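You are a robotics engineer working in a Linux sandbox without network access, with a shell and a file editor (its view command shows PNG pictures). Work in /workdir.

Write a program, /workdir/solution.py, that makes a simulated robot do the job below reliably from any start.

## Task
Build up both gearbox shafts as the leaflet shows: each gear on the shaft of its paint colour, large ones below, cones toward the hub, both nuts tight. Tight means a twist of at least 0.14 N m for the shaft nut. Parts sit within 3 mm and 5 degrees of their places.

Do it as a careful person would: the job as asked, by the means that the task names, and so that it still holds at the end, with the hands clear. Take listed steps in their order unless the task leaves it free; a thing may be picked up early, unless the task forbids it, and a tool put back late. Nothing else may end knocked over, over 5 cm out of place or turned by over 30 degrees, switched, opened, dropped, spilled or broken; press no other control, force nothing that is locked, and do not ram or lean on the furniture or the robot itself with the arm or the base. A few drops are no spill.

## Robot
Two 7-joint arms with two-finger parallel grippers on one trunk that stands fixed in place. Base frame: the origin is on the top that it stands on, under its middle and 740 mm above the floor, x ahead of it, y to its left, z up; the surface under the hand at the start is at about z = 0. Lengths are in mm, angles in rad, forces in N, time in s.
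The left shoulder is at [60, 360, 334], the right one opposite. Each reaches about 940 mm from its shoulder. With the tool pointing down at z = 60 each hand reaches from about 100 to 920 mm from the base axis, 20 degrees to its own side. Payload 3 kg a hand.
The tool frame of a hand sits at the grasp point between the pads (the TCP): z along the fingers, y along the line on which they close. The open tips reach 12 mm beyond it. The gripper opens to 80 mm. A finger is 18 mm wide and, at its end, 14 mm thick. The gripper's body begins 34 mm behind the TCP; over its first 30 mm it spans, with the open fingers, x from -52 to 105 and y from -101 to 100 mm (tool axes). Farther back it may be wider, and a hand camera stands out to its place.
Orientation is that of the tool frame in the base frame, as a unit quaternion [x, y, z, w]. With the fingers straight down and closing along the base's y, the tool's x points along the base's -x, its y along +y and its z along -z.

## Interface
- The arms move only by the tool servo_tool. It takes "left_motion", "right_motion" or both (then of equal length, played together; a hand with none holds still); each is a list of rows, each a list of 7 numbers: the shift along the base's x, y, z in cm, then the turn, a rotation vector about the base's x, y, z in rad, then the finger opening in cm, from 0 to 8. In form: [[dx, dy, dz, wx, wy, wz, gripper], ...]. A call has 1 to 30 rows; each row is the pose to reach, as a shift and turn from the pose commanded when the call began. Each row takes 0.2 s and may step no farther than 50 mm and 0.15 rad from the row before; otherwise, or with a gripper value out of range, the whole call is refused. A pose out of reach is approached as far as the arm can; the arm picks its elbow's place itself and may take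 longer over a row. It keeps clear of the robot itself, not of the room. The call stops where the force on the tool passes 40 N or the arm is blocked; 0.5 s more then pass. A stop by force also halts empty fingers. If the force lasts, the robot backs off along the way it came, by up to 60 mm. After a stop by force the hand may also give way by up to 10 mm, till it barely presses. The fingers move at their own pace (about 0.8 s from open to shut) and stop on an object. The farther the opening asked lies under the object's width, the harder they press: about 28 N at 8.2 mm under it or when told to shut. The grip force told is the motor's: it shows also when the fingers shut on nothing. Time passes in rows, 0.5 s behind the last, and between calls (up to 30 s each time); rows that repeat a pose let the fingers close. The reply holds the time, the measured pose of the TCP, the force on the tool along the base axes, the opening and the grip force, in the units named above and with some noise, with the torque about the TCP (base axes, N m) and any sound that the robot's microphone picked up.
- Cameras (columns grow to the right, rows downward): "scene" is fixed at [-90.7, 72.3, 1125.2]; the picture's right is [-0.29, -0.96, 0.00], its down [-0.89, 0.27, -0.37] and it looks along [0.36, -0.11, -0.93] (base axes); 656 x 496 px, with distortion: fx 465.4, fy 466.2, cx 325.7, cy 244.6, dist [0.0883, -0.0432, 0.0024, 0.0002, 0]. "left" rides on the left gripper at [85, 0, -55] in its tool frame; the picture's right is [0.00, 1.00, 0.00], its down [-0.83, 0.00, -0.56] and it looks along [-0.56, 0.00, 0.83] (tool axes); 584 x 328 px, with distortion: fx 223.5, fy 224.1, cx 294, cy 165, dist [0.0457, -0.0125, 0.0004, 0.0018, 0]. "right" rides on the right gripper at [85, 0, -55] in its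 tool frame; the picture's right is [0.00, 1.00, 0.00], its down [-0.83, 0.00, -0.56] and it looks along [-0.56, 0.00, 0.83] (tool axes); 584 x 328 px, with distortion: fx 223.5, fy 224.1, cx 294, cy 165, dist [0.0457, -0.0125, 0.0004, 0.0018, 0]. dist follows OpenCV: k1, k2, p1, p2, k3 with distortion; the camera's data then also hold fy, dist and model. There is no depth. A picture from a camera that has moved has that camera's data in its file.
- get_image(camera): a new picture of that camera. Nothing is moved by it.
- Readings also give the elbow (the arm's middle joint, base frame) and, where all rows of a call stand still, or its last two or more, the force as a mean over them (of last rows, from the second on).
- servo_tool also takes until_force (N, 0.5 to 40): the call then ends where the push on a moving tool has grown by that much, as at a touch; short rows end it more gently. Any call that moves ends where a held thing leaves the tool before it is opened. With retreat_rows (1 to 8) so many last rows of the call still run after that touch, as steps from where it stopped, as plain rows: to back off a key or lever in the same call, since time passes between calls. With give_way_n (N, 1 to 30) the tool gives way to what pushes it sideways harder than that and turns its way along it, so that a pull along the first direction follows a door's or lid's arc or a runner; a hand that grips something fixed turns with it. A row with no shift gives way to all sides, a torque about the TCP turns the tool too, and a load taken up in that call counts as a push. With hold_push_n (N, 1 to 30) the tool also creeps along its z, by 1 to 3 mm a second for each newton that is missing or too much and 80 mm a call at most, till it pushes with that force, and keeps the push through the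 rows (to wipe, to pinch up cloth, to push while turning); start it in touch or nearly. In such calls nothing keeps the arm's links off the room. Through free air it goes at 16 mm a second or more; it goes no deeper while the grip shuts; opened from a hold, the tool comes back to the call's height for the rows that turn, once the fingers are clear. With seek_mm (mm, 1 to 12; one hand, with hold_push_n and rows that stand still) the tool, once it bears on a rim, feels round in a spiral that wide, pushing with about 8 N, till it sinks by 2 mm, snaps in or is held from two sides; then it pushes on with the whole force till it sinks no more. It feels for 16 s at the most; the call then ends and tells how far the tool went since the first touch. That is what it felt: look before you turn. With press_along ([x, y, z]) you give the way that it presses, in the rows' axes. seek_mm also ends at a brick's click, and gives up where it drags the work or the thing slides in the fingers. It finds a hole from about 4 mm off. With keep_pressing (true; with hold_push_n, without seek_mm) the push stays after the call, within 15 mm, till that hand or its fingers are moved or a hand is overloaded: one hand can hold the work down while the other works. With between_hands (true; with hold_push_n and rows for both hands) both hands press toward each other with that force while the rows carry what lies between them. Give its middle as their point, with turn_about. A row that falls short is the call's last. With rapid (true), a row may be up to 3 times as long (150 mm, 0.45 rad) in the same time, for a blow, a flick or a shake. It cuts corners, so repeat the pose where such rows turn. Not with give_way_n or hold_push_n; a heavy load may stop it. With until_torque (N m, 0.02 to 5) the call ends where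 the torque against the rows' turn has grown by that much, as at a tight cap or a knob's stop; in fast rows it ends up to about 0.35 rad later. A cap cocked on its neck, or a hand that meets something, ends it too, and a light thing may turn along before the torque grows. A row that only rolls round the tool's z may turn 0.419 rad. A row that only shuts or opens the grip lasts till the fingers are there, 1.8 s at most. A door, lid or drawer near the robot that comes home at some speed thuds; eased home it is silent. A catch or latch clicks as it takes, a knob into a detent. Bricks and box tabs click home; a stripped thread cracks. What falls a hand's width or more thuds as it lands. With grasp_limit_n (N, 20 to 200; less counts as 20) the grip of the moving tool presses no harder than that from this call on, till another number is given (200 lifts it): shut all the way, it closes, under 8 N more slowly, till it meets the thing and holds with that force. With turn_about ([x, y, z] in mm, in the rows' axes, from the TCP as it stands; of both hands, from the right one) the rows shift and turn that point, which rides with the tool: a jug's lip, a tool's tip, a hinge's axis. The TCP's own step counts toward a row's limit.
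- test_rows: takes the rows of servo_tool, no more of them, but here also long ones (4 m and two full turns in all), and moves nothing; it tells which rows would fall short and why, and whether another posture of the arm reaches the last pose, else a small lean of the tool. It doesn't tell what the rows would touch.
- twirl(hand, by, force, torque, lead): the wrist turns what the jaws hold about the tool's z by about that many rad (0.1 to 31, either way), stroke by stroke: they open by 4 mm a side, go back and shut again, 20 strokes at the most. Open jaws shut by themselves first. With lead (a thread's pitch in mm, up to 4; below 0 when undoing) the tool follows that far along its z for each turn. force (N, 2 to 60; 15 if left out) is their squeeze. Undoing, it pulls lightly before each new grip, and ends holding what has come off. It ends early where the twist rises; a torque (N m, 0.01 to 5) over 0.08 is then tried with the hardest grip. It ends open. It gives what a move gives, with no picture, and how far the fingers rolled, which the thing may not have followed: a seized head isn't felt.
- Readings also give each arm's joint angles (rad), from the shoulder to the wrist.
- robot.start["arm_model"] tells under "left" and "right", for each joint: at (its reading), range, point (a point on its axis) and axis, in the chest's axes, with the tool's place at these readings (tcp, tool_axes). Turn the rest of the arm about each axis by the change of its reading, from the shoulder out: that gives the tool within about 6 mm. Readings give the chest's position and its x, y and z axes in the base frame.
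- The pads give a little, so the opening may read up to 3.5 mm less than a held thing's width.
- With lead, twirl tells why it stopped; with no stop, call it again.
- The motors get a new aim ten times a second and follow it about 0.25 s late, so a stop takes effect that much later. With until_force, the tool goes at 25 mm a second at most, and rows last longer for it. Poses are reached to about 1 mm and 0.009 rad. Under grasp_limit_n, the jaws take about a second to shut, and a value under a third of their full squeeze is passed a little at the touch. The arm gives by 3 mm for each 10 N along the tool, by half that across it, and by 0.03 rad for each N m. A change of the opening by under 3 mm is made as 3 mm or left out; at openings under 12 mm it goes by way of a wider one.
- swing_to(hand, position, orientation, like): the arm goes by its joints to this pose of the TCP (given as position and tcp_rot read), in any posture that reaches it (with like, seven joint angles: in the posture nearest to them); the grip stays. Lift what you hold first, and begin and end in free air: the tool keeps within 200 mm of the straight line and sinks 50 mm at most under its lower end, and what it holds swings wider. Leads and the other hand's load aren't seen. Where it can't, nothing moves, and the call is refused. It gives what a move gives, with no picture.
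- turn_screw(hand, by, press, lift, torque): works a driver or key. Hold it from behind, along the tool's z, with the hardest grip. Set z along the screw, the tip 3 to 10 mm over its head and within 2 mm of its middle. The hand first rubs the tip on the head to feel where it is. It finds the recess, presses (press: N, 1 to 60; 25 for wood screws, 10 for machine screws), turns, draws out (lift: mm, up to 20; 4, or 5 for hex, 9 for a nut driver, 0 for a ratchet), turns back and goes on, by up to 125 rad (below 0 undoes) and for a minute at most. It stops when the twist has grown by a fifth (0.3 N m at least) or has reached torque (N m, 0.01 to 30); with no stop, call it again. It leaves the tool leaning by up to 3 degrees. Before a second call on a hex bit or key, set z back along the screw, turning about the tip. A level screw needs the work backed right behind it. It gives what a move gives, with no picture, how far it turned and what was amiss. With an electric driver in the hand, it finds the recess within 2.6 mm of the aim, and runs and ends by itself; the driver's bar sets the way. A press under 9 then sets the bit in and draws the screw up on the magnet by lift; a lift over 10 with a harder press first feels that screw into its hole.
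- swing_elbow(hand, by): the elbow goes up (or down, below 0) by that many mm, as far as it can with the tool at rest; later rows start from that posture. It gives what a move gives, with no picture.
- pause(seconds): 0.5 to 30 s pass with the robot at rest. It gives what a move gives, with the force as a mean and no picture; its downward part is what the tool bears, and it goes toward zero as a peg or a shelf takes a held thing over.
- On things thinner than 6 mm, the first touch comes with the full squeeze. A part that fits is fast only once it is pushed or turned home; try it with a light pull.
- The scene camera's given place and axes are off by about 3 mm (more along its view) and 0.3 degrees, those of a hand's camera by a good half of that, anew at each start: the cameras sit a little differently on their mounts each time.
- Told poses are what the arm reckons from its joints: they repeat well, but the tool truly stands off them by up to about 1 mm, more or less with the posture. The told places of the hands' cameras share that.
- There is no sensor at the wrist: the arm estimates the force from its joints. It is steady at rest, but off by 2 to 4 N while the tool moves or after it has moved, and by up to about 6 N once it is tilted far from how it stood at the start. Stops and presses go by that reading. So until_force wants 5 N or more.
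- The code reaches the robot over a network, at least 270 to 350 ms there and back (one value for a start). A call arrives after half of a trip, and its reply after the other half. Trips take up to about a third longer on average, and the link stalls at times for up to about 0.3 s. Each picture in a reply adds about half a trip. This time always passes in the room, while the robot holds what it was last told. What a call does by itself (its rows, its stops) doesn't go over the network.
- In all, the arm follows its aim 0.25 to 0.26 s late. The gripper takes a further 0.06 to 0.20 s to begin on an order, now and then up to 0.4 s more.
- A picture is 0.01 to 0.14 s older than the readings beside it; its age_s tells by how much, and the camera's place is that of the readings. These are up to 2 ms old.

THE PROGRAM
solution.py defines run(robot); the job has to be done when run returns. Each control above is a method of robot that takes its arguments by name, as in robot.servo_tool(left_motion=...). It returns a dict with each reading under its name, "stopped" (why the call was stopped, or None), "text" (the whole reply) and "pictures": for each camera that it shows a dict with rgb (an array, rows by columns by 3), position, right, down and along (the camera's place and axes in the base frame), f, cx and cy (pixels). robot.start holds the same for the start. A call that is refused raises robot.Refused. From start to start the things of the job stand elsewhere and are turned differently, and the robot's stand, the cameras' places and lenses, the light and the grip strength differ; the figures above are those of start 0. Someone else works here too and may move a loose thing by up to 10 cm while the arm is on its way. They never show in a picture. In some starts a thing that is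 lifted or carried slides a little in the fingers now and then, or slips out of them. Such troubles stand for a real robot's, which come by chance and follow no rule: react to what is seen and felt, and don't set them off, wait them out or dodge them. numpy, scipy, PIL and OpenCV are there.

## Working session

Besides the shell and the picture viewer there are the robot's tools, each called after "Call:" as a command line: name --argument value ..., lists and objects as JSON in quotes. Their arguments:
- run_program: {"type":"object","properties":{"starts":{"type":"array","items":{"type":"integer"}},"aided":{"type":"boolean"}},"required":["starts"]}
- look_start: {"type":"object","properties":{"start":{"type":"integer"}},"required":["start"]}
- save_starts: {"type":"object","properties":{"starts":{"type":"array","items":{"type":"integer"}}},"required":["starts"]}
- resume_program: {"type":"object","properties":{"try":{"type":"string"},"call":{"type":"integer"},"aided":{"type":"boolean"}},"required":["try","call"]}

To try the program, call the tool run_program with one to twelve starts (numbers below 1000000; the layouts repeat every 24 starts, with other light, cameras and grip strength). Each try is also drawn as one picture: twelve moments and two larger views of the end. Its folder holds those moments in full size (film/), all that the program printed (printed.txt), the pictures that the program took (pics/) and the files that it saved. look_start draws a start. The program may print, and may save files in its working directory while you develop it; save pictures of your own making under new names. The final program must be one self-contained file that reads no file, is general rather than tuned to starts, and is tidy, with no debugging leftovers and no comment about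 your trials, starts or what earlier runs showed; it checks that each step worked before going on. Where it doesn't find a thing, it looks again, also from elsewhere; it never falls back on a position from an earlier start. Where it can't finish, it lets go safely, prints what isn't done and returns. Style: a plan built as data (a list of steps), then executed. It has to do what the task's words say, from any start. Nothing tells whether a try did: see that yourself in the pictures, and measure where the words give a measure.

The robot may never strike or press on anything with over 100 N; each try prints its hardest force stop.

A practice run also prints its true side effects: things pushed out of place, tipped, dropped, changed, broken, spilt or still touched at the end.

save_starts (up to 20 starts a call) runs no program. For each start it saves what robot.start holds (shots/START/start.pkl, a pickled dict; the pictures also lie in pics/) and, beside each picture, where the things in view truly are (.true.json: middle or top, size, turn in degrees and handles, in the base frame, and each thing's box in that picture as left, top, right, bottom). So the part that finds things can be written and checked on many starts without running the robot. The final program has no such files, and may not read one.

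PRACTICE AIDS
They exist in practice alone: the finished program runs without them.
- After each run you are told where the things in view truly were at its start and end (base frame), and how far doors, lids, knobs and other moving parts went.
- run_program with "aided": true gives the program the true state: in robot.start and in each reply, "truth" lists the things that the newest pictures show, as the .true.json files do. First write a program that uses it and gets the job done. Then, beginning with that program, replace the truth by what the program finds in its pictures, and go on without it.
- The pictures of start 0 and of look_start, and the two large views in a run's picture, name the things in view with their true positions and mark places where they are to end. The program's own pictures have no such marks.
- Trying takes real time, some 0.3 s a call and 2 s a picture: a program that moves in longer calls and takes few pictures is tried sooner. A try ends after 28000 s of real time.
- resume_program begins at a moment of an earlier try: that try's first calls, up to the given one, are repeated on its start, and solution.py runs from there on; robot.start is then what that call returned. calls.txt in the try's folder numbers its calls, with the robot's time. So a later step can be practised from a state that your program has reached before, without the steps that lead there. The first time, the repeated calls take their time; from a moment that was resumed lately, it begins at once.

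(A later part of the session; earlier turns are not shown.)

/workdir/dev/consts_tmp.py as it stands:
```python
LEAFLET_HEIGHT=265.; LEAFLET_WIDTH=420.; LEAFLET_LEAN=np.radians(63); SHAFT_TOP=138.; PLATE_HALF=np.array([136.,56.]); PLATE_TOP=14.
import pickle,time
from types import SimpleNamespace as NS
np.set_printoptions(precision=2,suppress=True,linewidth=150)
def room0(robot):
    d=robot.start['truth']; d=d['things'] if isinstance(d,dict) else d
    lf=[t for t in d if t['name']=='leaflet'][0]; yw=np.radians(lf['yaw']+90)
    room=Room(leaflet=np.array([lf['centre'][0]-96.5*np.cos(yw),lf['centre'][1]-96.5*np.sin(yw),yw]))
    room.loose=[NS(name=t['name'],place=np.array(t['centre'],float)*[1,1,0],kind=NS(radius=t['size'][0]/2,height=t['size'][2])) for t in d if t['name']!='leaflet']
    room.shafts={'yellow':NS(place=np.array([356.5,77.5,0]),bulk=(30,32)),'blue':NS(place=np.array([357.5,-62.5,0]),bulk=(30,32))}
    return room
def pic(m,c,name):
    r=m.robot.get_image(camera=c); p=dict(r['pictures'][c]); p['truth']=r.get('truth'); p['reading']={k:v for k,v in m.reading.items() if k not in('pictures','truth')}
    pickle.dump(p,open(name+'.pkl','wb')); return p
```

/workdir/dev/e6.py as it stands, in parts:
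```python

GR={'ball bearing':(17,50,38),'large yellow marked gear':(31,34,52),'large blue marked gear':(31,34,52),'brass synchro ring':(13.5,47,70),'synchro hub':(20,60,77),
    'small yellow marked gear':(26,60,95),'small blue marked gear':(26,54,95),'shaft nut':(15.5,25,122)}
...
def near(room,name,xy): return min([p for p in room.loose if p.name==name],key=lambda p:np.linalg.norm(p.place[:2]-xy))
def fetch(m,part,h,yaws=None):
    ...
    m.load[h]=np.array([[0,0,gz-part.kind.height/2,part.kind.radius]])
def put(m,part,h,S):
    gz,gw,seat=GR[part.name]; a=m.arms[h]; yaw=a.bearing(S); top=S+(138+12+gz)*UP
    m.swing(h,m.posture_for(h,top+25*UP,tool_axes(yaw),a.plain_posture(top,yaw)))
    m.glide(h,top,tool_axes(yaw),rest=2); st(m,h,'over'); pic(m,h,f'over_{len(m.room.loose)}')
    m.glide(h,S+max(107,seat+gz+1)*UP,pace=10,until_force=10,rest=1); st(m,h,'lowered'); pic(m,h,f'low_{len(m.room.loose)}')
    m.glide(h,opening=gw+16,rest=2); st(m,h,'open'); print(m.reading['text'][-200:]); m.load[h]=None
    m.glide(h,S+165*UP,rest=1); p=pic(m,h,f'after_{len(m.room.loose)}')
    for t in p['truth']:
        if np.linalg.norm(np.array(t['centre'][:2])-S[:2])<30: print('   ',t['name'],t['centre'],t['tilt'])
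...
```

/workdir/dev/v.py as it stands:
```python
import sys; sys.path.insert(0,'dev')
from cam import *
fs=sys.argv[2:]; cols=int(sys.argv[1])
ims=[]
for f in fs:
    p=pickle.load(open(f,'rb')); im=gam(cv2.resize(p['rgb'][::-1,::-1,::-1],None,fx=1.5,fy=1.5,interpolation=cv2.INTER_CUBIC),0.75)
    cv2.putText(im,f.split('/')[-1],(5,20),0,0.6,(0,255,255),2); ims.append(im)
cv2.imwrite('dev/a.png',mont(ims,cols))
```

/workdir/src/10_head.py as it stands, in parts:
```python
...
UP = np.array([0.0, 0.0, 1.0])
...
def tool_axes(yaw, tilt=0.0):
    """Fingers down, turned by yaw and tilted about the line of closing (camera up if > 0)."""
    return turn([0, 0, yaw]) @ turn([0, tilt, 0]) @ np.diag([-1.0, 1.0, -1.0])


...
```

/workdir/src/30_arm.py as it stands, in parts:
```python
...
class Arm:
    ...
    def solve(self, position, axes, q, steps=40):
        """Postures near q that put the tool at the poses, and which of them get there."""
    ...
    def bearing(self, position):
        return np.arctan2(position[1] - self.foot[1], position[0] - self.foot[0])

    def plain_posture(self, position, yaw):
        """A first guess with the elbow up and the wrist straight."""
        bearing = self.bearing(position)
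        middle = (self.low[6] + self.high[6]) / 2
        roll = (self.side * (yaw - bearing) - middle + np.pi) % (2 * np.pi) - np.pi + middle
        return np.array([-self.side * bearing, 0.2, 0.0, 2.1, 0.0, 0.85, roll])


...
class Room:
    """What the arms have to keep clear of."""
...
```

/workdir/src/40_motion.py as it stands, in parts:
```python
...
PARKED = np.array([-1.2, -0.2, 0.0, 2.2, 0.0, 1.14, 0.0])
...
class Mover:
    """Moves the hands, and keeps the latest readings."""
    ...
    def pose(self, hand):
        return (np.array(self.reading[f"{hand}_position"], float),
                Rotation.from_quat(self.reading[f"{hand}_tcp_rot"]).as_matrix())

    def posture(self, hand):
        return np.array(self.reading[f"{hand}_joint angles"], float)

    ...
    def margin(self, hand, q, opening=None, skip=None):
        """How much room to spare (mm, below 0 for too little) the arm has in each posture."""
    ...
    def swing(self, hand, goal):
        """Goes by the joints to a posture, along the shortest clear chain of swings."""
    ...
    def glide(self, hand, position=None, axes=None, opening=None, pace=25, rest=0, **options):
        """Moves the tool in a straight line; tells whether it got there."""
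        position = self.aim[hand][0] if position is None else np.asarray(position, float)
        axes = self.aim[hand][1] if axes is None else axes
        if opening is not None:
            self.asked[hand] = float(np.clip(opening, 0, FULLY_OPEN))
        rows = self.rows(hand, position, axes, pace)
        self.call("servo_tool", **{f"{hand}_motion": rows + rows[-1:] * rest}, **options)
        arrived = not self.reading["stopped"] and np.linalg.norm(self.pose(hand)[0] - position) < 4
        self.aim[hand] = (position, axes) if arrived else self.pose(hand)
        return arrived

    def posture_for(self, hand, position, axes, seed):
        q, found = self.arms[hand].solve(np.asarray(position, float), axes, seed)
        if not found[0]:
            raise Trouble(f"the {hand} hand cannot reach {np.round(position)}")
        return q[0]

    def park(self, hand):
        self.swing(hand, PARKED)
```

Call:
resume_program --try "011_start0" --call 9 --aided true

```text
start 0: the program ran to its end; ended at 26 s after 8 calls; force stops 0; side effects: none; picture: runs/013_start0/film.png
truly, at the start (base frame, mm): ball bearing middle [132.0, 10.0, 7.0], turned 157.0 degrees; large yellow marked gear middle [381.0, 264.0, 14.0], turned 29.0 degrees; brass synchro ring middle [268.0, 225.0, 4.0], turned 156.0 degrees; synchro hub middle [594.0, 287.0, 11.0], turned -64.0 degrees; brass synchro ring middle [524.0, 33.0, 4.0], turned 161.0 degrees; small yellow marked gear middle [239.0, -451.0, 14.0], turned -46.0 degrees; ball bearing middle [553.0, -340.0, 7.0], turned -122.0 degrees; large blue marked gear middle [404.0, -253.0, 14.0], turned 43.0 degrees; brass synchro ring middle [259.0, -3.0, 4.0], turned -120.0 degrees; synchro hub middle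 [296.0, -249.0, 11.0], turned 114.0 degrees; brass synchro ring middle [142.0, -260.0, 4.0], turned -113.0 degrees; small blue marked gear middle [155.0, 248.0, 14.0], turned -137.0 degrees; shaft nut middle [509.0, -39.0, 7.0], turned -142.0 degrees; shaft nut middle [208.0, -89.0, 7.0], turned -22.0 degrees; leaflet middle [677.0, -20.0, 133.0], turned -88.0 degrees
truly, at the end (base frame, mm): ball bearing middle [132.0, 10.0, 7.0], turned 157.0 degrees; large yellow marked gear middle [381.0, 264.0, 14.0], turned 29.0 degrees; brass synchro ring middle [268.0, 225.0, 4.0], turned 156.0 degrees; synchro hub middle [594.0, 287.0, 11.0], turned -64.0 degrees; brass synchro ring middle [524.0, 33.0, 4.0], turned 161.0 degrees; small yellow marked gear middle [239.0, -451.0, 14.0], turned -46.0 degrees; ball bearing middle [360.0, 80.0, 123.0], turned -111.0 degrees; large blue marked gear middle [404.0, -253.0, 14.0], turned 43.0 degrees; brass synchro ring middle [259.0, -3.0, 4.0], turned -120.0 degrees; synchro hub middle [296.0, -249.0, 11.0], turned 114.0 degrees; brass synchro ring middle [142.0, -260.0, 4.0], turned -113.0 degrees; small blue marked gear middle [155.0, 248.0, 14.0], turned -137.0 degrees; shaft nut middle [509.0, -39.0, 7.0], turned -142.0 degrees; shaft nut middle [208.0, -89.0, 7.0], turned -22.0 degrees; leaflet middle [677.0, -20.0, 133.0], turned -88.0 degrees; camshaft bearing cap middle [280.0, 975.0, 9.0], turned -90.0 degrees
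z150       t=19.4 [359.4  80.  150.1] [-1.1  0.9 -2.3] [-0.02 -0.04  0.05] 48.8  
    ball bearing [360.0, 80.0, 140.0] 0 [133.0, 147.0]
z139       t=21.7 [359.6  80.  139.4] [-1.8  0.6 -1.6] [ 0.   -0.13  0.04] 48.8  
    ball bearing [360.0, 80.0, 130.0] 0 [122.0, 137.0]
open       t=24.0 [359.7  80.  139.4] [-1.9  0.8 -0.7] [-0.02 -0.11  0.01] 66.0  
    ball bearing [360.0, 80.0, 123.0] 0 [116.0, 130.0]
    ball bearing [360.0, 80.0, 123.0] 0 [116.0, 130.0]
```

```bash
cd /workdir && cut -c1-200 runs/013_start0/calls.txt | tail -5; cat > dev/e8.py <<'EOF'
def st(m,h,tag): 
    r=m.reading; print(f"{tag:6s} t={r['t']:.0f}",m.pose(h)[0],np.array(r[h+'_ft_force']),np.array(r[h+'_wrist_torque']),r[h+'_grip_width'],(r['stopped'] or '')[:60],r.get('sound') or '')
def tr(m,h,S,name='x'):
    p=pic(m,h,name)
    for t in p['truth']:
        if np.linalg.norm(np.array(t['centre'][:2])-S[:2])<30: print('   ',t['name'],t['centre'],t['tilt'],t['foot_top_z'])
def run(robot):
    m=Mover(robot,Room()); h='right'; m.asked[h]=0
    Y=np.array([360.3,80.1,0]); m.aim[h]=(Y+165*UP,tool_axes(m.arms[h].bearing(Y)))
    Y=Y+[-0.5,-0.2,0]
    m.glide(h,opening=28,rest=2)
    for z in (145,138,132,126,118,110,104,100,96,92):
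        m.glide(h,Y+z*UP,pace=5,rest=2); st(m,h,f'z{z}'); tr(m,h,Y,f'p{z}')
        if m.reading[h+'_ft_force'][2]>28 or m.reading['stopped']: break
    m.glide(h,Y+165*UP); tr(m,h,Y)
    pic(m,'scene','scene')
EOF
cat src/10_head.py dev/consts_tmp.py src/30_arm.py src/40_motion.py dev/e8.py > solution.py
```

```text
13 22.0 s get_image
14 24.0 s servo_tool
15 24.4 s get_image
16 25.8 s servo_tool
17 26.1 s get_image
```

Call:
resume_program --try "013_start0" --call 16 --aided true

```text
start 0: the program ran to its end; ended at 50 s after 22 calls; force stops 0; side effects: none; picture: runs/014_start0/film.png
truly, at the start (base frame, mm): ball bearing middle [132.0, 10.0, 7.0], turned 157.0 degrees; large yellow marked gear middle [381.0, 264.0, 14.0], turned 29.0 degrees; brass synchro ring middle [268.0, 225.0, 4.0], turned 156.0 degrees; synchro hub middle [594.0, 287.0, 11.0], turned -64.0 degrees; brass synchro ring middle [524.0, 33.0, 4.0], turned 161.0 degrees; small yellow marked gear middle [239.0, -451.0, 14.0], turned -46.0 degrees; ball bearing middle [553.0, -340.0, 7.0], turned -122.0 degrees; large blue marked gear middle [404.0, -253.0, 14.0], turned 43.0 degrees; brass synchro ring middle [259.0, -3.0, 4.0], turned -120.0 degrees; synchro hub middle [296.0, -249.0, 11.0], turned 114.0 degrees; brass synchro ring middle [142.0, -260.0, 4.0], turned -113.0 degrees; small blue marked gear middle [155.0, 248.0, 14.0], turned -137.0 degrees; shaft nut middle [509.0, -39.0, 7.0], turned -142.0 degrees; shaft nut middle [208.0, -89.0, 7.0], turned -22.0 degrees; leaflet middle [677.0, -20.0, 133.0], turned -88.0 degrees
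truly, at the end (base frame, mm): ball bearing middle [132.0, 10.0, 7.0], turned 157.0 degrees; large yellow marked gear middle [381.0, 264.0, 14.0], turned 29.0 degrees; brass synchro ring middle [268.0, 225.0, 4.0], turned 156.0 degrees; synchro hub middle [594.0, 287.0, 11.0], turned -64.0 degrees; brass synchro ring middle [524.0, 33.0, 4.0], turned 161.0 degrees; small yellow marked gear middle [239.0, -451.0, 14.0], turned -46.0 degrees; ball bearing middle [360.0, 81.0, 85.0], turned -112.0 degrees; large blue marked gear middle [404.0, -253.0, 14.0], turned 43.0 degrees; brass synchro ring middle [259.0, -3.0, 4.0], turned -120.0 degrees; synchro hub middle [296.0, -249.0, 11.0], turned 114.0 degrees; brass synchro ring middle [142.0, -260.0, 4.0], turned -113.0 degrees; small blue marked gear middle [155.0, 248.0, 14.0], turned -137.0 degrees; shaft nut middle [509.0, -39.0, 7.0], turned -142.0 degrees; shaft nut middle [208.0, -89.0, 7.0], turned -22.0 degrees; leaflet middle [677.0, -20.0, 133.0], turned -88.0 degrees; camshaft bearing cap middle [280.0, 975.0, 9.0], turned -90.0 degrees
z145   t=30 [359.2  79.5 145.2] [-0.2  1.7  2.6] [-0.01  0.08  0.09] 27.8  
    ball bearing [360.0, 80.0, 123.0] 0 [116.0, 130.0]
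z138   t=32 [359.6  79.9 141. ] [-1.2 -0.6  9.1] [0.05 0.11 0.11] 28.0  
    ball bearing [360.0, 80.0, 122.0] 0 [115.0, 129.0]
z132   t=34 [359.9  80.5 138.1] [-1.2 -0.4 13.3] [0.03 0.13 0.09] 28.0  
    ball bearing [360.0, 80.0, 119.0] 0 [112.0, 126.0]
z126   t=36 [359.9  80.8 127.3] [-1.7  1.  15.7] [-0.05  0.18  0.12] 28.0  
    ball bearing [360.0, 81.0, 108.0] 1 [101.0, 116.0]
z118   t=39 [360.3  81.3 119.4] [ 0.1  1.3 16. ] [-0.18  0.11  0.12] 28.0  
    ball bearing [360.0, 80.0, 100.0] 1 [93.0, 108.0]
z110   t=41 [360.4  81.2 111.2] [-1.  -0.1 14.3] [-0.07 -0.05  0.1 ] 28.0  
    ball bearing [360.0, 80.0, 92.0] 0 [85.0, 99.0]
z104   t=43 [360.5  81.2 104.9] [-2.   0.6 14.6] [-0.14 -0.02  0.13] 28.0  
    ball bearing [360.0, 81.0, 86.0] 0 [79.0, 93.0]
z100   t=45 [360.5  81.2 103.9] [-1.6 -1.8 21.1] [-0.18  0.    0.14] 28.0  
    ball bearing [360.0, 81.0, 85.0] 0 [78.0, 92.0]
z96    t=47 [360.6  81.3 104. ] [-4.2 -3.5 37.8] [-0.3   0.05  0.09] 28.0  
    ball bearing [360.0, 81.0, 85.0] 0 [78.0, 92.0]
    ball bearing [360.0, 81.0, 85.0] 0 [78.0, 92.0]
```

```bash
cd /workdir && tail -3 runs/014_start0/calls.txt; python - <<'EOF'
s=open('dev/e6.py').read()
s=s[:s.index('def put(')]
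s=s.replace("'large yellow marked gear':(31,34,52),'large blue marked gear':(31,34,52)","'large yellow marked gear':(26.7,47,52),'large blue marked gear':(26.7,47,52)")
s+='''
def tr(m,h,S,name='x'):
    p=pic(m,h,name)
    for t in p['truth']:
        if np.linalg.norm(np.array(t['centre'][:2])-S[:2])<30: print('   ',t['name'],t['centre'],t['tilt'],t['foot_top_z'])
def put(m,part,h,S,zs):
    gz,gw,seat=GR[part.name]; a=m.arms[h]; yaw=a.bearing(S); top=S+(138+12+gz)*UP
    m.swing(h,m.posture_for(h,top+25*UP,tool_axes(yaw),a.plain_posture(top,yaw)))
    m.glide(h,top,tool_axes(yaw),rest=2); st(m,h,'over'); tr(m,h,S,f'over_{len(m.room.loose)}')
    for z in zs:
        m.glide(h,S+(z+gz)*UP,pace=5,rest=2); st(m,h,f'b{z}')
        if m.reading[h+'_ft_force'][2]>28 or m.reading['stopped']: break
    tr(m,h,S,f'low_{len(m.room.loose)}')
    m.glide(h,opening=gw+16,rest=2); st(m,h,'open'); m.load[h]=None
    m.glide(h,S+185*UP,rest=1); tr(m,h,S,f'after_{len(m.room.loose)}')
def setup(robot):
    import json
    robot.start['truth']=json.load(open('/workdir/dev/layouts.json'))['0']
    m=Mover(robot,room0(robot)); R=m.room
    Y=R.shafts['yellow'].place=np.array([360.1,80.4,0]); B=R.shafts['blue'].place=np.array([360.2,-60.2,0])
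    return m,R,Y,B
'''
open('dev/lib1.py','w').write(s)
open('dev/e9.py','w').write('''
def run(robot):
    m,R,Y,B=setup(robot)
    p=near(R,'large yellow marked gear',(381,264)); fetch(m,p,'left'); put(m,p,'left',Y,(125,115,108,100))
''')
EOF
cat src/10_head.py dev/consts_tmp.py src/30_arm.py src/40_motion.py dev/lib1.py dev/e9.py > solution.py
```

```text
36 49.2 s servo_tool
37 49.5 s get_image
38 50.0 s get_image
```

Call:
resume_program --try "014_start0" --call 36 --aided true

```text
start 0: the program crashed; ended at 51 s after 1 calls; force stops 1, the hardest at 48 N; side effects: none; picture: runs/015_start0/film.png
truly, at the start (base frame, mm): ball bearing middle [132.0, 10.0, 7.0], turned 157.0 degrees; large yellow marked gear middle [381.0, 264.0, 14.0], turned 29.0 degrees; brass synchro ring middle [268.0, 225.0, 4.0], turned 156.0 degrees; synchro hub middle [594.0, 287.0, 11.0], turned -64.0 degrees; brass synchro ring middle [524.0, 33.0, 4.0], turned 161.0 degrees; small yellow marked gear middle [239.0, -451.0, 14.0], turned -46.0 degrees; ball bearing middle [553.0, -340.0, 7.0], turned -122.0 degrees; large blue marked gear middle [404.0, -253.0, 14.0], turned 43.0 degrees; brass synchro ring middle [259.0, -3.0, 4.0], turned -120.0 degrees; synchro hub middle [296.0, -249.0, 11.0], turned 114.0 degrees; brass synchro ring middle [142.0, -260.0, 4.0], turned -113.0 degrees; small blue marked gear middle [155.0, 248.0, 14.0], turned -137.0 degrees; shaft nut middle [509.0, -39.0, 7.0], turned -142.0 degrees; shaft nut middle [208.0, -89.0, 7.0], turned -22.0 degrees; leaflet middle [677.0, -20.0, 133.0], turned -88.0 degrees
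truly, at the end (base frame, mm): ball bearing middle [132.0, 10.0, 7.0], turned 157.0 degrees; large yellow marked gear middle [381.0, 264.0, 14.0], turned 29.0 degrees; brass synchro ring middle [268.0, 225.0, 4.0], turned 156.0 degrees; synchro hub middle [594.0, 287.0, 11.0], turned -64.0 degrees; brass synchro ring middle [524.0, 33.0, 4.0], turned 161.0 degrees; small yellow marked gear middle [239.0, -451.0, 14.0], turned -46.0 degrees; ball bearing middle [360.0, 81.0, 85.0], turned -112.0 degrees; large blue marked gear middle [404.0, -253.0, 14.0], turned 43.0 degrees; brass synchro ring middle [259.0, -3.0, 4.0], turned -120.0 degrees; synchro hub middle [296.0, -249.0, 11.0], turned 114.0 degrees; brass synchro ring middle [142.0, -260.0, 4.0], turned -113.0 degrees; small blue marked gear middle [155.0, 248.0, 14.0], turned -137.0 degrees; shaft nut middle [509.0, -39.0, 7.0], turned -142.0 degrees; shaft nut middle [208.0, -89.0, 7.0], turned -22.0 degrees; leaflet middle [677.0, -20.0, 133.0], turned -88.0 degrees; camshaft bearing cap middle [280.0, 975.0, 9.0], turned -90.0 degrees
Traceback (most recent call last):
  File "solution.py", line 425, in run
    p=near(R,'large yellow marked gear',(381,264)); fetch(m,p,'left'); put(m,p,'left',Y,(125,115,108,100))
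                                                    ~~~~~^^^^^^^^^^^^
  File "solution.py", line 391, in fetch
    gz,gw,seat=GR[part.name]; m.park(other(h))
                              ~~~~~~^^^^^^^^^^
  File "solution.py", line 364, in park
    self.swing(hand, PARKED)
    ~~~~~~~~~~^^^^^^^^^^^^^^
  File "solution.py", line 319, in swing
    if self.try_swing(hand, nodes[toward[here]]):
       ~~~~~~~~~~~~~~^^^^^^^^^^^^^^^^^^^^^^^^^^^
  File "solution.py", line 335, in try_swing
    raise Trouble(f"the {hand} arm was stopped: {self.reading['stopped']}")
<run_path>.Trouble: the right arm was stopped: stopped (right hand): the force on the tool passed its limit at 48 N (the readings are from after the stop); the commanded pose is now the measured one
```

```bash
cd /workdir && tail -3 runs/015_start0/calls.txt; ls runs/015_start0/film
```

```text
35 47.6 s get_image
36 49.2 s servo_tool
37 50.7 s swing_to
00_24s.png
01_24s.png
02_30s.png
03_30s.png
04_37s.png
05_37s.png
06_43s.png
07_43s.png
08_49s.png
09_49s.png
10_51s.png
11_51s.png
```

View /workdir/runs/015_start0/film.png

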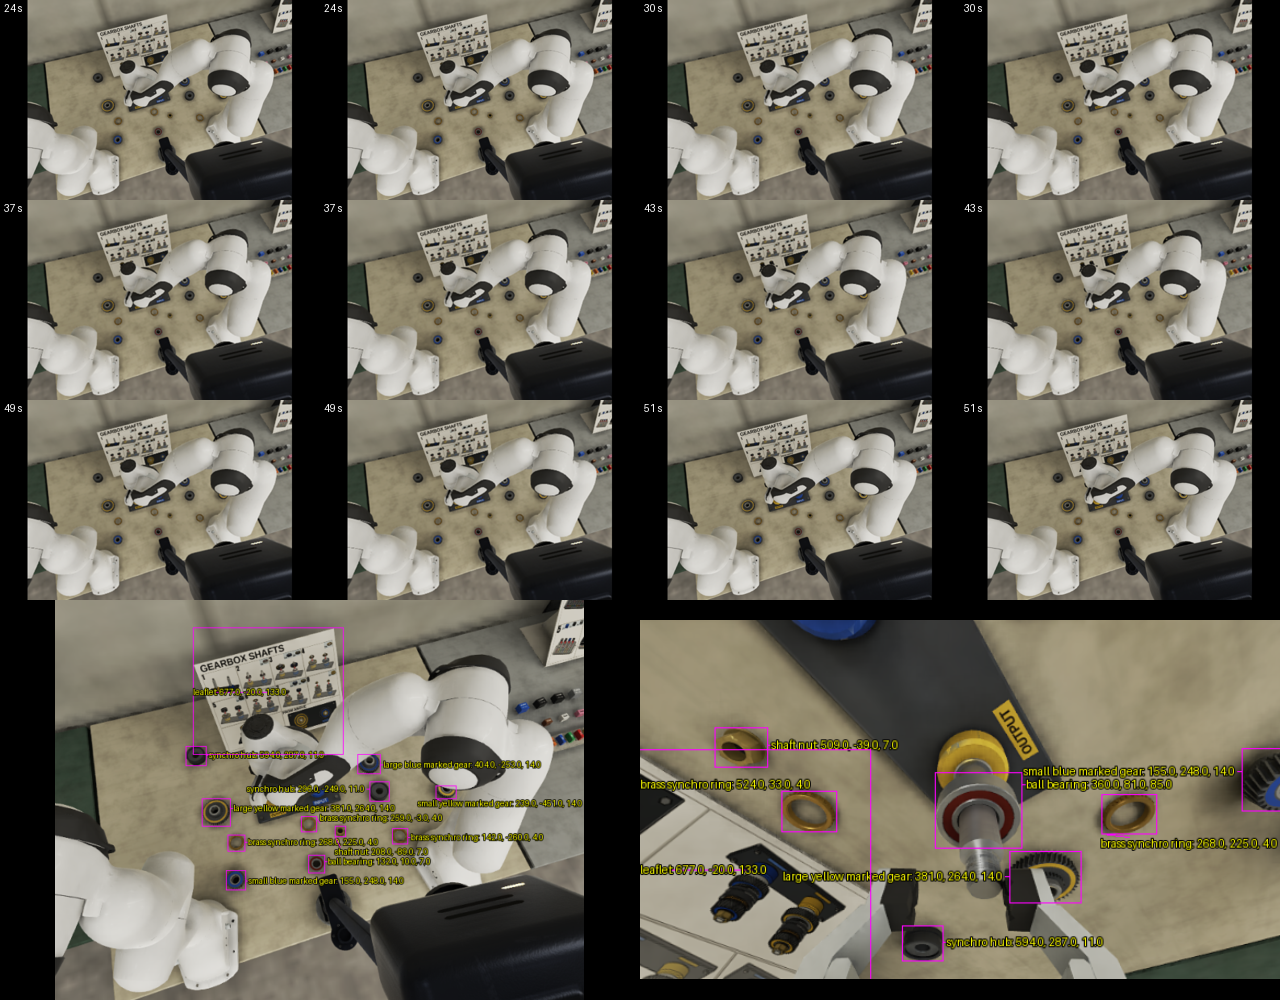

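```bash
cd /workdir && python - <<'EOF'
import pickle
p=pickle.load(open('runs/014_start0/x.pkl','rb'))
print(p['reading']['text'])
print(p['reading'].keys())
EOF
cat > dev/e9.py <<'EOF'
def run(robot):
    m,R,Y,B=setup(robot)
    print(robot.start.keys()); print(robot.start['arm_model']['right']['at'],m.posture('right'),m.pose('right'),m.arms['right'].pose(m.posture('right')))
    q=np.linspace(m.posture('right'),PARKED,20); print(m.arms['right'].pose(q)[0][:5],m.margin('right',q))
    m.glide('right',Y+200*UP); st(m,'right','up')
    p=near(R,'large yellow marked gear',(381,264)); fetch(m,p,'left'); put(m,p,'left',Y,(125,115,108,100))
EOF
sed -i 's/        self.aim\[hand\] = (position, axes) if arrived else self.pose(hand)/        self.aim[hand] = self.pose(hand) if self.reading["stopped"] else (position, axes)/' src/40_motion.py
cat src/10_head.py dev/consts_tmp.py src/30_arm.py src/40_motion.py dev/lib1.py dev/e9.py > solution.py
```

```text
t: 49.2
left_position: [237.0, 816.7, 368.1]
left_tcp_rot: [-0.564, 0.826, 0.0, 0.001]
left_ft_force: [-0.5, -1.7, -1.6]
left_wrist_torque: [0.33, 0.04, -0.01]
left_grip_width: 80.0
left_finger_force: 0.0
left_joint angles: [-1.18, -0.201, -0.019, 2.201, -0.005, 1.138, 0.003]
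left_elbow: [65.0, 377.0, 660.0]
right_position: [357.5, 75.8, 146.9]
right_tcp_rot: [-0.467, 0.884, 0.001, -0.001]
right_ft_force: [0.0, 1.1, 1.5]
right_wrist_torque: [-0.07, 0.05, 0.05]
right_grip_width: 27.8
right_finger_force: 0.0
right_joint angles: [0.908, 0.232, 0.063, 2.304, -0.021, 0.606, 0.012]
right_elbow: [150.0, -236.1, 623.1]
right joints allow a turn about the tool's z of: [2.793, -4.363]
chest position: [-0.1, -0.1, 333.8]
chest axes: [[1.0, 0.0, 0.0], [0.0, 1.0, 0.0], [0.0, 0.0, 1.0]]
dict_keys(['stopped', 'text', 't', 'left_position', 'left_tcp_rot', 'left_ft_force', 'left_wrist_torque', 'left_grip_width', 'left_finger_force', 'left_joint angles', 'left_elbow', 'right_position', 'right_tcp_rot', 'right_ft_force', 'right_wrist_torque', 'right_grip_width', 'right_finger_force', 'right_joint angles', 'right_elbow', "right joints allow a turn about the tool's z of", 'chest position', 'chest axes'])
```

Call:
resume_program --try "014_start0" --call 36 --aided true

```text
start 0: the program ran to its end; ended at 85 s after 21 calls; force stops 0; side effects: none; picture: runs/016_start0/film.png
truly, at the start (base frame, mm): ball bearing middle [132.0, 10.0, 7.0], turned 157.0 degrees; large yellow marked gear middle [381.0, 264.0, 14.0], turned 29.0 degrees; brass synchro ring middle [268.0, 225.0, 4.0], turned 156.0 degrees; synchro hub middle [594.0, 287.0, 11.0], turned -64.0 degrees; brass synchro ring middle [524.0, 33.0, 4.0], turned 161.0 degrees; small yellow marked gear middle [239.0, -451.0, 14.0], turned -46.0 degrees; ball bearing middle [553.0, -340.0, 7.0], turned -122.0 degrees; large blue marked gear middle [404.0, -253.0, 14.0], turned 43.0 degrees; brass synchro ring middle [259.0, -3.0, 4.0], turned -120.0 degrees; synchro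 hub middle [296.0, -249.0, 11.0], turned 114.0 degrees; brass synchro ring middle [142.0, -260.0, 4.0], turned -113.0 degrees; small blue marked gear middle [155.0, 248.0, 14.0], turned -137.0 degrees; shaft nut middle [509.0, -39.0, 7.0], turned -142.0 degrees; shaft nut middle [208.0, -89.0, 7.0], turned -22.0 degrees; leaflet middle [677.0, -20.0, 133.0], turned -88.0 degrees
truly, at the end (base frame, mm): ball bearing middle [132.0, 10.0, 7.0], turned 157.0 degrees; large yellow marked gear middle [360.0, 80.0, 103.0], turned 46.0 degrees; brass synchro ring middle [268.0, 225.0, 4.0], turned 156.0 degrees; synchro hub middle [594.0, 287.0, 11.0], turned -64.0 degrees; brass synchro ring middle [524.0, 33.0, 4.0], turned 161.0 degrees; small yellow marked gear middle [239.0, -451.0, 14.0], turned -46.0 degrees; large blue marked gear middle [404.0, -253.0, 14.0], turned 43.0 degrees; brass synchro ring middle [259.0, -3.0, 4.0], turned -120.0 degrees; synchro hub middle [296.0, -249.0, 11.0], turned 114.0 degrees; brass synchro ring middle [142.0, -260.0, 4.0], turned -113.0 degrees; small blue marked gear middle [155.0, 248.0, 14.0], turned -137.0 degrees; shaft nut middle [509.0, -39.0, 7.0], turned -142.0 degrees; shaft nut middle [208.0, -89.0, 7.0], turned -22.0 degrees; leaflet middle [677.0, -20.0, 133.0], turned -88.0 degrees
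dict_keys(['stopped', 'text', 't', 'left_position', 'left_tcp_rot', 'left_ft_force', 'left_wrist_torque', 'left_grip_width', 'left_finger_force', 'left_joint angles', 'left_elbow', 'right_position', 'right_tcp_rot', 'right_ft_force', 'right_wrist_torque', 'right_grip_width', 'right_finger_force', 'right_joint angles', 'right_elbow', "right joints allow a turn about the tool's z of", 'chest position', 'chest axes', 'truth', 'pictures', 'arm_model'])
[0.0733, 0.08063, 0.04328, 2.05111, -0.00401, 1.01037, 0.11833] [ 0.91  0.23  0.06  2.3  -0.02  0.61  0.01] (array([357.5,  75.9, 146.8]), array([[-0.56, -0.83, -0.  ],
       [-0.83,  0.56,  0.  ],
       [-0.  ,  0.  , -1.  ]])) (array([[356.84,  75.65, 146.83]]), array([[[-0.56, -0.83, -0.  ],
        [-0.83,  0.56,  0.  ],
        [-0.  ,  0.  , -1.  ]]]))
[[ 356.84   75.65  146.83]
 [ 405.46   39.34  158.38]
 [ 449.4    -2.54  169.99]
 [ 488.01  -49.37  181.66]
 [ 520.72 -100.45  193.37]] [ -5.57  38.16  58.91  85.62 103.38  94.63 102.2  109.77 104.26 105.92 114.63 124.41 139.04 146.63 147.19 147.74 148.29 148.84 149.39 149.94]
up         t=50.6 [360.3  81.2 200.5] [0.6 2.2 1.6] 80.0 0.1 None None
large yellow marked gear left 300.0 25.755817548101888
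down       t=64.5 [381.  263.7  26.6] [-2.4  0.5 -1.8] 63.0 0.0 None None
shut       t=66.2 [380.8 263.9  26.6] [-4.7  0.7  1.1] 45.8 27.3 None None
lift       t=68.0 [380.7 264.4  86.3] [-0.6 -0.4 -7.2] 45.8 28.2 None None
over       t=73.3 [359.9  80.6 176.4] [-0.5 -0.4 -6.5] 45.8 27.6 None None
    large yellow marked gear [360.0, 81.0, 164.0] 0 [150.0, 178.0]
    ball bearing [360.0, 81.0, 85.0] 0 [78.0, 92.0]
b125       t=76.0 [359.9  80.7 151.7] [-2.5 -2.  -5.8] 45.8 27.6 None None
b115       t=77.7 [359.9  80.5 141.4] [ 0.2 -1.9 -5.9] 45.8 28.2 None None
b108       t=79.3 [359.8  80.3 134.4] [-0.7 -1.2 -5.4] 45.8 28.0 None None
b100       t=81.0 [359.8  80.6 126.4] [-0.2  0.2 -5.9] 45.8 27.5 None None
    large yellow marked gear [360.0, 80.0, 114.0] 1 [99.0, 128.0]
    ball bearing [360.0, 81.0, 85.0] 0 [78.0, 92.0]
open       t=83.1 [359.8  80.6 126.4] [-0.7 -0.8 -0.8] 62.8 0.1 None None
    large yellow marked gear [360.0, 80.0, 103.0] 0 [89.0, 117.0]
    ball bearing [360.0, 81.0, 82.0] 0 [75.0, 89.0]
```

```bash
cd /workdir && cat >> dev/lib1.py <<'EOF'
def postures(a,pos,yaws,tilts):
    Q=[];Rs=[];info=[]
    for tilt in tilts:
        for yaw in yaws:
            for q5 in (0,1.3,-1.3,2.5,-2.5):
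                q=a.plain_posture(pos,yaw)
                if q5:
                    q[[1,3,4,5]]=0.4,2.6,q5,0.2-0.1*abs(q5); q[6]=(q[6]-q5+0.785+np.pi)%(2*np.pi)-np.pi-0.785
                Q.append(q);Rs.append(tool_axes(yaw,tilt));info.append((tilt,yaw))
    return np.array(Q),np.array(Rs),np.array(info)
EOF
cat > dev/e10.py <<'EOF'
def run(robot):
    m,R,Y,B=setup(robot); h='right'
    m.glide('right',Y+200*UP); m.park('right')
    h='left'; a=m.arms[h]; sh=R.shafts['yellow']; E=np.array([-9,0,12.])
    Q,Rs,info=postures(a,Y,np.radians(np.arange(0,360,15)),[np.radians(60)])
    low=Y+52*UP-Rs@E
    q,ok=a.solve(low,Rs,Q); q2,ok2=a.solve(low+110*UP,Rs,q); ok&=ok2
    g=np.minimum(m.margin(h,q,30,sh),m.margin(h,q2,30,sh)); g[~ok]=-99
    for i in np.argsort(-g)[:8]: print(np.degrees(info[i]),q[i],g[i].round())
    i=np.argmax(g); Rt=Rs[i]; m.swing(h,q2[i]); m.glide(h,low[i]+110*UP,Rt,opening=30,rest=1); tr(m,h,Y,'t0'); pic(m,'scene','s0')
    for z in (100,90,80,70,60,52,46,42):
        m.glide(h,Y+z*UP-Rt@E,pace=5,rest=2); st(m,h,f'z{z}'); print('  edge',m.pose(h)[0]+m.pose(h)[1]@E); 
        if z in(90,60,46): tr(m,h,Y,f'p{z}')
        if m.reading[h+'_ft_force'][2]>28 or m.reading['stopped']: break
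    pic(m,'scene','s1')
    m.glide(h,low[i]+110*UP,Rt); tr(m,h,Y,'t1')
EOF
cat src/10_head.py dev/consts_tmp.py src/30_arm.py src/40_motion.py dev/lib1.py dev/e10.py > solution.py
```

```text
(no output)
```

Call:
resume_program --try "014_start0" --call 36 --aided true

```text
start 0: the program ran to its end; ended at 86 s after 22 calls; force stops 1, the hardest at 42 N; side effects: none; picture: runs/017_start0/film.png
truly, at the start (base frame, mm): ball bearing middle [132.0, 10.0, 7.0], turned 157.0 degrees; large yellow marked gear middle [381.0, 264.0, 14.0], turned 29.0 degrees; brass synchro ring middle [268.0, 225.0, 4.0], turned 156.0 degrees; synchro hub middle [594.0, 287.0, 11.0], turned -64.0 degrees; brass synchro ring middle [524.0, 33.0, 4.0], turned 161.0 degrees; small yellow marked gear middle [239.0, -451.0, 14.0], turned -46.0 degrees; ball bearing middle [553.0, -340.0, 7.0], turned -122.0 degrees; large blue marked gear middle [404.0, -253.0, 14.0], turned 43.0 degrees; brass synchro ring middle [259.0, -3.0, 4.0], turned -120.0 degrees; synchro hub middle [296.0, -249.0, 11.0], turned 114.0 degrees; brass synchro ring middle [142.0, -260.0, 4.0], turned -113.0 degrees; small blue marked gear middle [155.0, 248.0, 14.0], turned -137.0 degrees; shaft nut middle [509.0, -39.0, 7.0], turned -142.0 degrees; shaft nut middle [208.0, -89.0, 7.0], turned -22.0 degrees; leaflet middle [677.0, -20.0, 133.0], turned -88.0 degrees
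truly, at the end (base frame, mm): ball bearing middle [132.0, 10.0, 7.0], turned 157.0 degrees; large yellow marked gear middle [381.0, 264.0, 14.0], turned 29.0 degrees; brass synchro ring middle [268.0, 225.0, 4.0], turned 156.0 degrees; brass synchro ring middle [524.0, 33.0, 4.0], turned 161.0 degrees; ball bearing middle [360.0, 80.0, 47.0], turned -113.0 degrees; large blue marked gear middle [404.0, -253.0, 14.0], turned 43.0 degrees; brass synchro ring middle [259.0, -3.0, 4.0], turned -120.0 degrees; synchro hub middle [296.0, -249.0, 11.0], turned 114.0 degrees; brass synchro ring middle [142.0, -260.0, 4.0], turned -113.0 degrees; small blue marked gear middle [155.0, 248.0, 14.0], turned -137.0 degrees; shaft nut middle [509.0, -39.0, 7.0], turned -142.0 degrees; shaft nut middle [208.0, -89.0, 7.0], turned -22.0 degrees; leaflet middle [677.0, -20.0, 133.0], turned -88.0 degrees
[60. 60.] [0.32 0.4  0.07 2.48 1.28 1.08 0.3 ] 48.0
[60. 30.] [0.38 0.52 0.04 2.24 0.8  1.28 0.33] 48.0
[60. 90.] [0.37 0.31 0.07 2.67 1.92 0.96 0.17] 48.0
[60. 30.] [ 0.6   0.53 -0.18  2.23  0.89  1.36  0.28] 48.0
[60. 60.] [0.38 0.4  0.01 2.48 1.29 1.1  0.29] 48.0
[60. 75.] [0.28 0.35 0.12 2.59 1.58 0.99 0.24] 48.0
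[60. 90.] [0.31 0.31 0.14 2.67 1.92 0.95 0.16] 48.0
[60. 75.] [0.34 0.35 0.06 2.59 1.58 1.01 0.24] 48.0
    ball bearing [360.0, 81.0, 85.0] 0 [78.0, 92.0]
z100       t=70.0 [363.1  85.4 114. ] [-0.8 -0.6 -0.3] 29.6 0.2 None None
  edge [360.15  80.29 100.21]
z90        t=71.7 [364.1  85.5 105.4] [-2.4 -0.8  6.5] 29.6 0.1 None None
  edge [361.17  80.37  91.61]
    ball bearing [360.0, 81.0, 85.0] 0 [78.0, 92.0]
z80        t=73.8 [364.2  85.1  98.3] [-3.  -1.8 12.1] 29.6 0.1 None None
  edge [361.24  79.91  84.54]
z70        t=75.5 [364.6  85.   88.1] [-3.5 -0.4 12.4] 29.6 0.0 None None
  edge [361.66  79.83  74.33]
z60        t=77.1 [364.1  84.   78.1] [-3.5  0.1 15.9] 29.6 0.0 None None
  edge [361.16  78.83  64.33]
    ball bearing [360.0, 80.0, 58.0] 3 [49.0, 66.0]
z52        t=79.3 [364.6  84.6  70.1] [-2.7 -0.3 15.8] 29.6 0.0 None None
  edge [361.63  79.41  56.34]
z46        t=80.9 [365.3  85.2  67.6] [-0.8  0.8 26.3] 29.6 0.1 None None
  edge [362.28  79.98  53.87]
    ball bearing [360.0, 80.0, 47.0] 0 [40.0, 54.0]
z42        t=82.8 [366.4  84.5  67.8] [-2.   0.6  2.4] 29.6 0.1 stopped in row 3 (left hand): the force on the tool passed its limit at 42 N (the readings are from after the stop); the commanded pose is now the measured one None
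  edge [363.34  79.21  54.1 ]
    ball bearing [360.0, 80.0, 47.0] 0 [40.0, 54.0]
```

```bash
cd /workdir && python dev/v.py 2 runs/017_start0/{t0,p90,p60,p46}.pkl; tail -4 runs/017_start0/calls.txt
```

```text
55 82.8 s servo_tool
56 83.1 s get_image
57 85.2 s servo_tool
58 85.5 s get_image
```

View /workdir/dev/a.png

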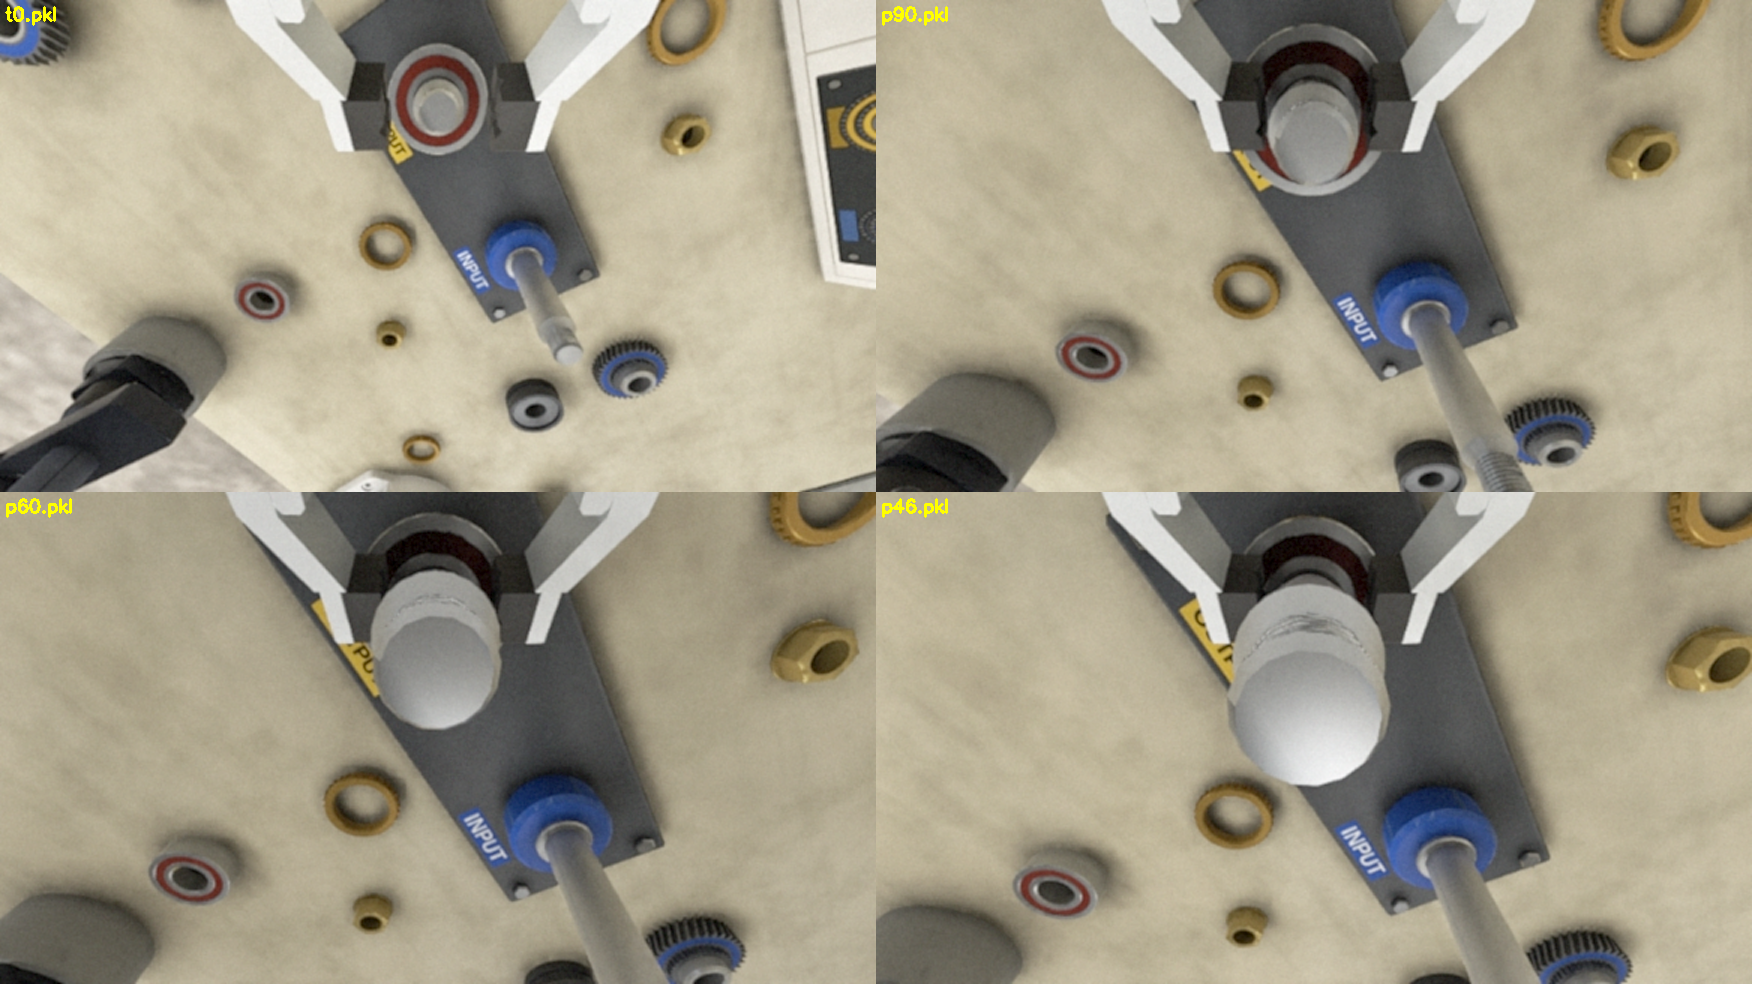

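```bash
cd /workdir && sed -i 's/m.glide(h,S+185\*UP,rest=1)/m.glide(h,S+195*UP,rest=1)/' dev/lib1.py && cat > dev/e11.py <<'EOF'
def probe(m,h,Y,op,z0,z1):
    m.glide(h,Y+z0*UP,opening=op,rest=3)
    m.glide(h,Y+z1*UP,pace=3,until_force=10); st(m,h,'probe'); m.glide(h,Y+195*UP)
def run(robot):
    m,R,Y,B=setup(robot)
    m.glide('left',m.pose('left')[0]+40*UP)
    for name,xy,h,zs in (('large yellow marked gear',(381,264),'left',(125,110,80)),('brass synchro ring',(268,225),'left',(110,93)),('synchro hub',(594,287),'left',(125,110,95,87)),
        ('brass synchro ring',(259,-3),'left',(120,106)),('small yellow marked gear',(239,-451),'right',(125,112,105,101))):
        p=near(R,name,xy); fetch(m,p,h); put(m,p,h,Y,zs)
        if 'hub' in name: probe(m,h,Y,30,125,106)
        if 'small' in name: probe(m,h,Y,30,155,125)
EOF
cat src/10_head.py dev/consts_tmp.py src/30_arm.py src/40_motion.py dev/lib1.py dev/e11.py > solution.py
```

```text
(no output)
```

Call:
resume_program --try "017_start0" --call 57 --aided true

```text
start 0: the program crashed; ended at 131 s after 26 calls; force stops 1, the hardest at 42 N; side effects: gs ring low0 is still touched; picture: runs/018_start0/film.png
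truly, at the start (base frame, mm): ball bearing middle [132.0, 10.0, 7.0], turned 157.0 degrees; large yellow marked gear middle [381.0, 264.0, 14.0], turned 29.0 degrees; brass synchro ring middle [268.0, 225.0, 4.0], turned 156.0 degrees; synchro hub middle [594.0, 287.0, 11.0], turned -64.0 degrees; brass synchro ring middle [524.0, 33.0, 4.0], turned 161.0 degrees; small yellow marked gear middle [239.0, -451.0, 14.0], turned -46.0 degrees; ball bearing middle [553.0, -340.0, 7.0], turned -122.0 degrees; large blue marked gear middle [404.0, -253.0, 14.0], turned 43.0 degrees; brass synchro ring middle [259.0, -3.0, 4.0], turned -120.0 degrees; synchro hub middle [296.0, -249.0, 11.0], turned 114.0 degrees; brass synchro ring middle [142.0, -260.0, 4.0], turned -113.0 degrees; small blue marked gear middle [155.0, 248.0, 14.0], turned -137.0 degrees; shaft nut middle [509.0, -39.0, 7.0], turned -142.0 degrees; shaft nut middle [208.0, -89.0, 7.0], turned -22.0 degrees; leaflet middle [677.0, -20.0, 133.0], turned -88.0 degrees
truly, at the end (base frame, mm): ball bearing middle [132.0, 10.0, 7.0], turned 157.0 degrees; large yellow marked gear middle [360.0, 80.0, 68.0], turned 46.0 degrees; brass synchro ring middle [267.0, 226.0, 64.0], turned 157.0 degrees; brass synchro ring middle [524.0, 33.0, 4.0], turned 161.0 degrees; large blue marked gear middle [404.0, -253.0, 14.0], turned 43.0 degrees; brass synchro ring middle [259.0, -3.0, 4.0], turned -120.0 degrees; synchro hub middle [296.0, -249.0, 11.0], turned 114.0 degrees; brass synchro ring middle [142.0, -260.0, 4.0], turned -113.0 degrees; small blue marked gear middle [155.0, 248.0, 14.0], turned -137.0 degrees; shaft nut middle [509.0, -39.0, 7.0], turned -142.0 degrees; shaft nut middle [208.0, -89.0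, 7.0], turned -22.0 degrees
large yellow marked gear left 300.0 25.755817548101888
down       t=93.5 [381.3 264.2  26.6] [-1.6 -0.7 -0.4] 63.0 0.0 None None
shut       t=95.4 [381.  264.4  26.5] [-3.5 -0.7  0.5] 45.8 27.6 None None
lift       t=97.2 [380.8 264.5  86.9] [-1.4 -1.9 -6.9] 45.8 28.0 None None
over       t=102.3 [360.1  80.4 176.8] [-0.5  0.2 -6.3] 45.8 28.1 None None
    large yellow marked gear [360.0, 80.0, 164.0] 0 [150.0, 178.0]
    ball bearing [360.0, 80.0, 47.0] 0 [40.0, 54.0]
b125       t=105.0 [360.   80.4 151.7] [-2.8 -0.4 -5.9] 45.8 27.9 None None
b110       t=106.9 [360.   80.4 136.4] [ 0.2 -0.2 -7. ] 45.8 28.1 None None
b80        t=109.3 [360.   80.2 106.9] [-1.8 -0.5 -5.3] 45.8 27.9 None None
    large yellow marked gear [360.0, 80.0, 94.0] 0 [81.0, 108.0]
    ball bearing [360.0, 80.0, 47.0] 0 [40.0, 54.0]
open       t=111.5 [360.   80.3 107. ] [-0.7  0.6 -0.1] 62.8 0.0 None None
    large yellow marked gear [360.0, 80.0, 68.0] 0 [54.0, 81.0]
    ball bearing [360.0, 80.0, 47.0] 0 [40.0, 54.0]
brass synchro ring left 150.0 37.21731065773308
down       t=127.2 [268.6 225.2  13.2] [-2.3 -1.1  0.1] 62.8 0.0 None None
shut       t=129.1 [268.6 225.1  13.2] [-2.  -0.8  0.1] 46.8 27.9 None None
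lift       t=131.0 [268.2 225.2  73.5] [-0.8 -0.4 -1.7] 46.8 28.0 None None
Traceback (most recent call last):
  File "solution.py", line 440, in run
    p=near(R,name,xy); fetch(m,p,h); put(m,p,h,Y,zs)
                                     ~~~^^^^^^^^^^^^
  File "solution.py", line 408, in put
    m.swing(h,m.posture_for(h,top+25*UP,tool_axes(yaw),a.plain_posture(top,yaw)))
    ~~~~~~~^^^^^^^^^^^^^^^^^^^^^^^^^^^^^^^^^^^^^^^^^^^^^^^^^^^^^^^^^^^^^^^^^^^^^^
  File "solution.py", line 312, in swing
    raise Trouble(f"the {hand} arm finds no clear way")
<run_path>.Trouble: the left arm finds no clear way
```

```bash
cd /workdir && tail -14 runs/018_start0/calls.txt; python - <<'EOF'
import pickle,glob
for f in sorted(glob.glob('runs/018_start0/*.pkl')):
    p=pickle.load(open(f,'rb')); print(f,p['reading']['left_joint angles'],p['reading']['left_position'])
st=pickle.load(open('shots/0/start.pkl','rb')); print(st['arm_model']['left']['range'])
EOF
```

```text
70 106.9 s servo_tool
71 109.3 s servo_tool
72 109.7 s get_image
73 111.5 s servo_tool
74 113.4 s servo_tool
75 113.7 s get_image
76 117.1 s swing_to
77 121.7 s swing_to
78 123.8 s swing_to
79 125.0 s servo_tool
80 125.4 s get_image
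81 127.2 s servo_tool
82 129.1 s servo_tool
83 131.0 s servo_tool
runs/018_start0/after_13.pkl [0.728, -0.176, 0.024, 2.676, 0.009, 0.644, -0.01] [359.8, 80.4, 194.8]
runs/018_start0/hover_13.pkl [1.087, 0.246, -0.66, 2.676, -2.632, -0.309, -0.571] [268.1, 224.4, 73.5]
runs/018_start0/hover_14.pkl [0.241, -0.002, 0.051, 2.922, 0.016, 0.223, -0.771] [380.7, 264.4, 86.7]
runs/018_start0/low_13.pkl [0.735, 0.079, 0.014, 2.695, 0.0, 0.368, -0.003] [360.0, 80.2, 106.9]
runs/018_start0/over_13.pkl [0.744, -0.129, 0.007, 2.684, 0.003, 0.586, -0.007] [360.1, 80.4, 176.8]
[[-2.86234, 2.86234], [-1.72788, 1.72788], [-2.86234, 2.86234], [0.10472, 3.03687], [-2.86234, 2.86234], [-0.57596, 3.12414], [-3.64774, 2.07694]]
```

```bash
cd /workdir && python - <<'EOF'
s=open('dev/e11.py').read()
s=s.replace("('large yellow marked gear',(381,264),'left',(125,110,80)),('brass synchro ring',(268,225),'left',(110,93))","('brass synchro ring',(268,225),'right',(110,93))").replace("(259,-3),'left'","(524,33),'left'").replace("(239,-451),'right'","(239,-451),'left'")
s=s.replace("    m.glide('left',m.pose('left')[0]+40*UP)\n","    R.loose=[p for p in R.loose if p is not near(R,'large yellow marked gear',(0,0))]\n")
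open('dev/e11.py','w').write(s)
EOF
cat src/10_head.py dev/consts_tmp.py src/30_arm.py src/40_motion.py dev/lib1.py dev/e11.py > solution.py
```

```text
(no output)
```

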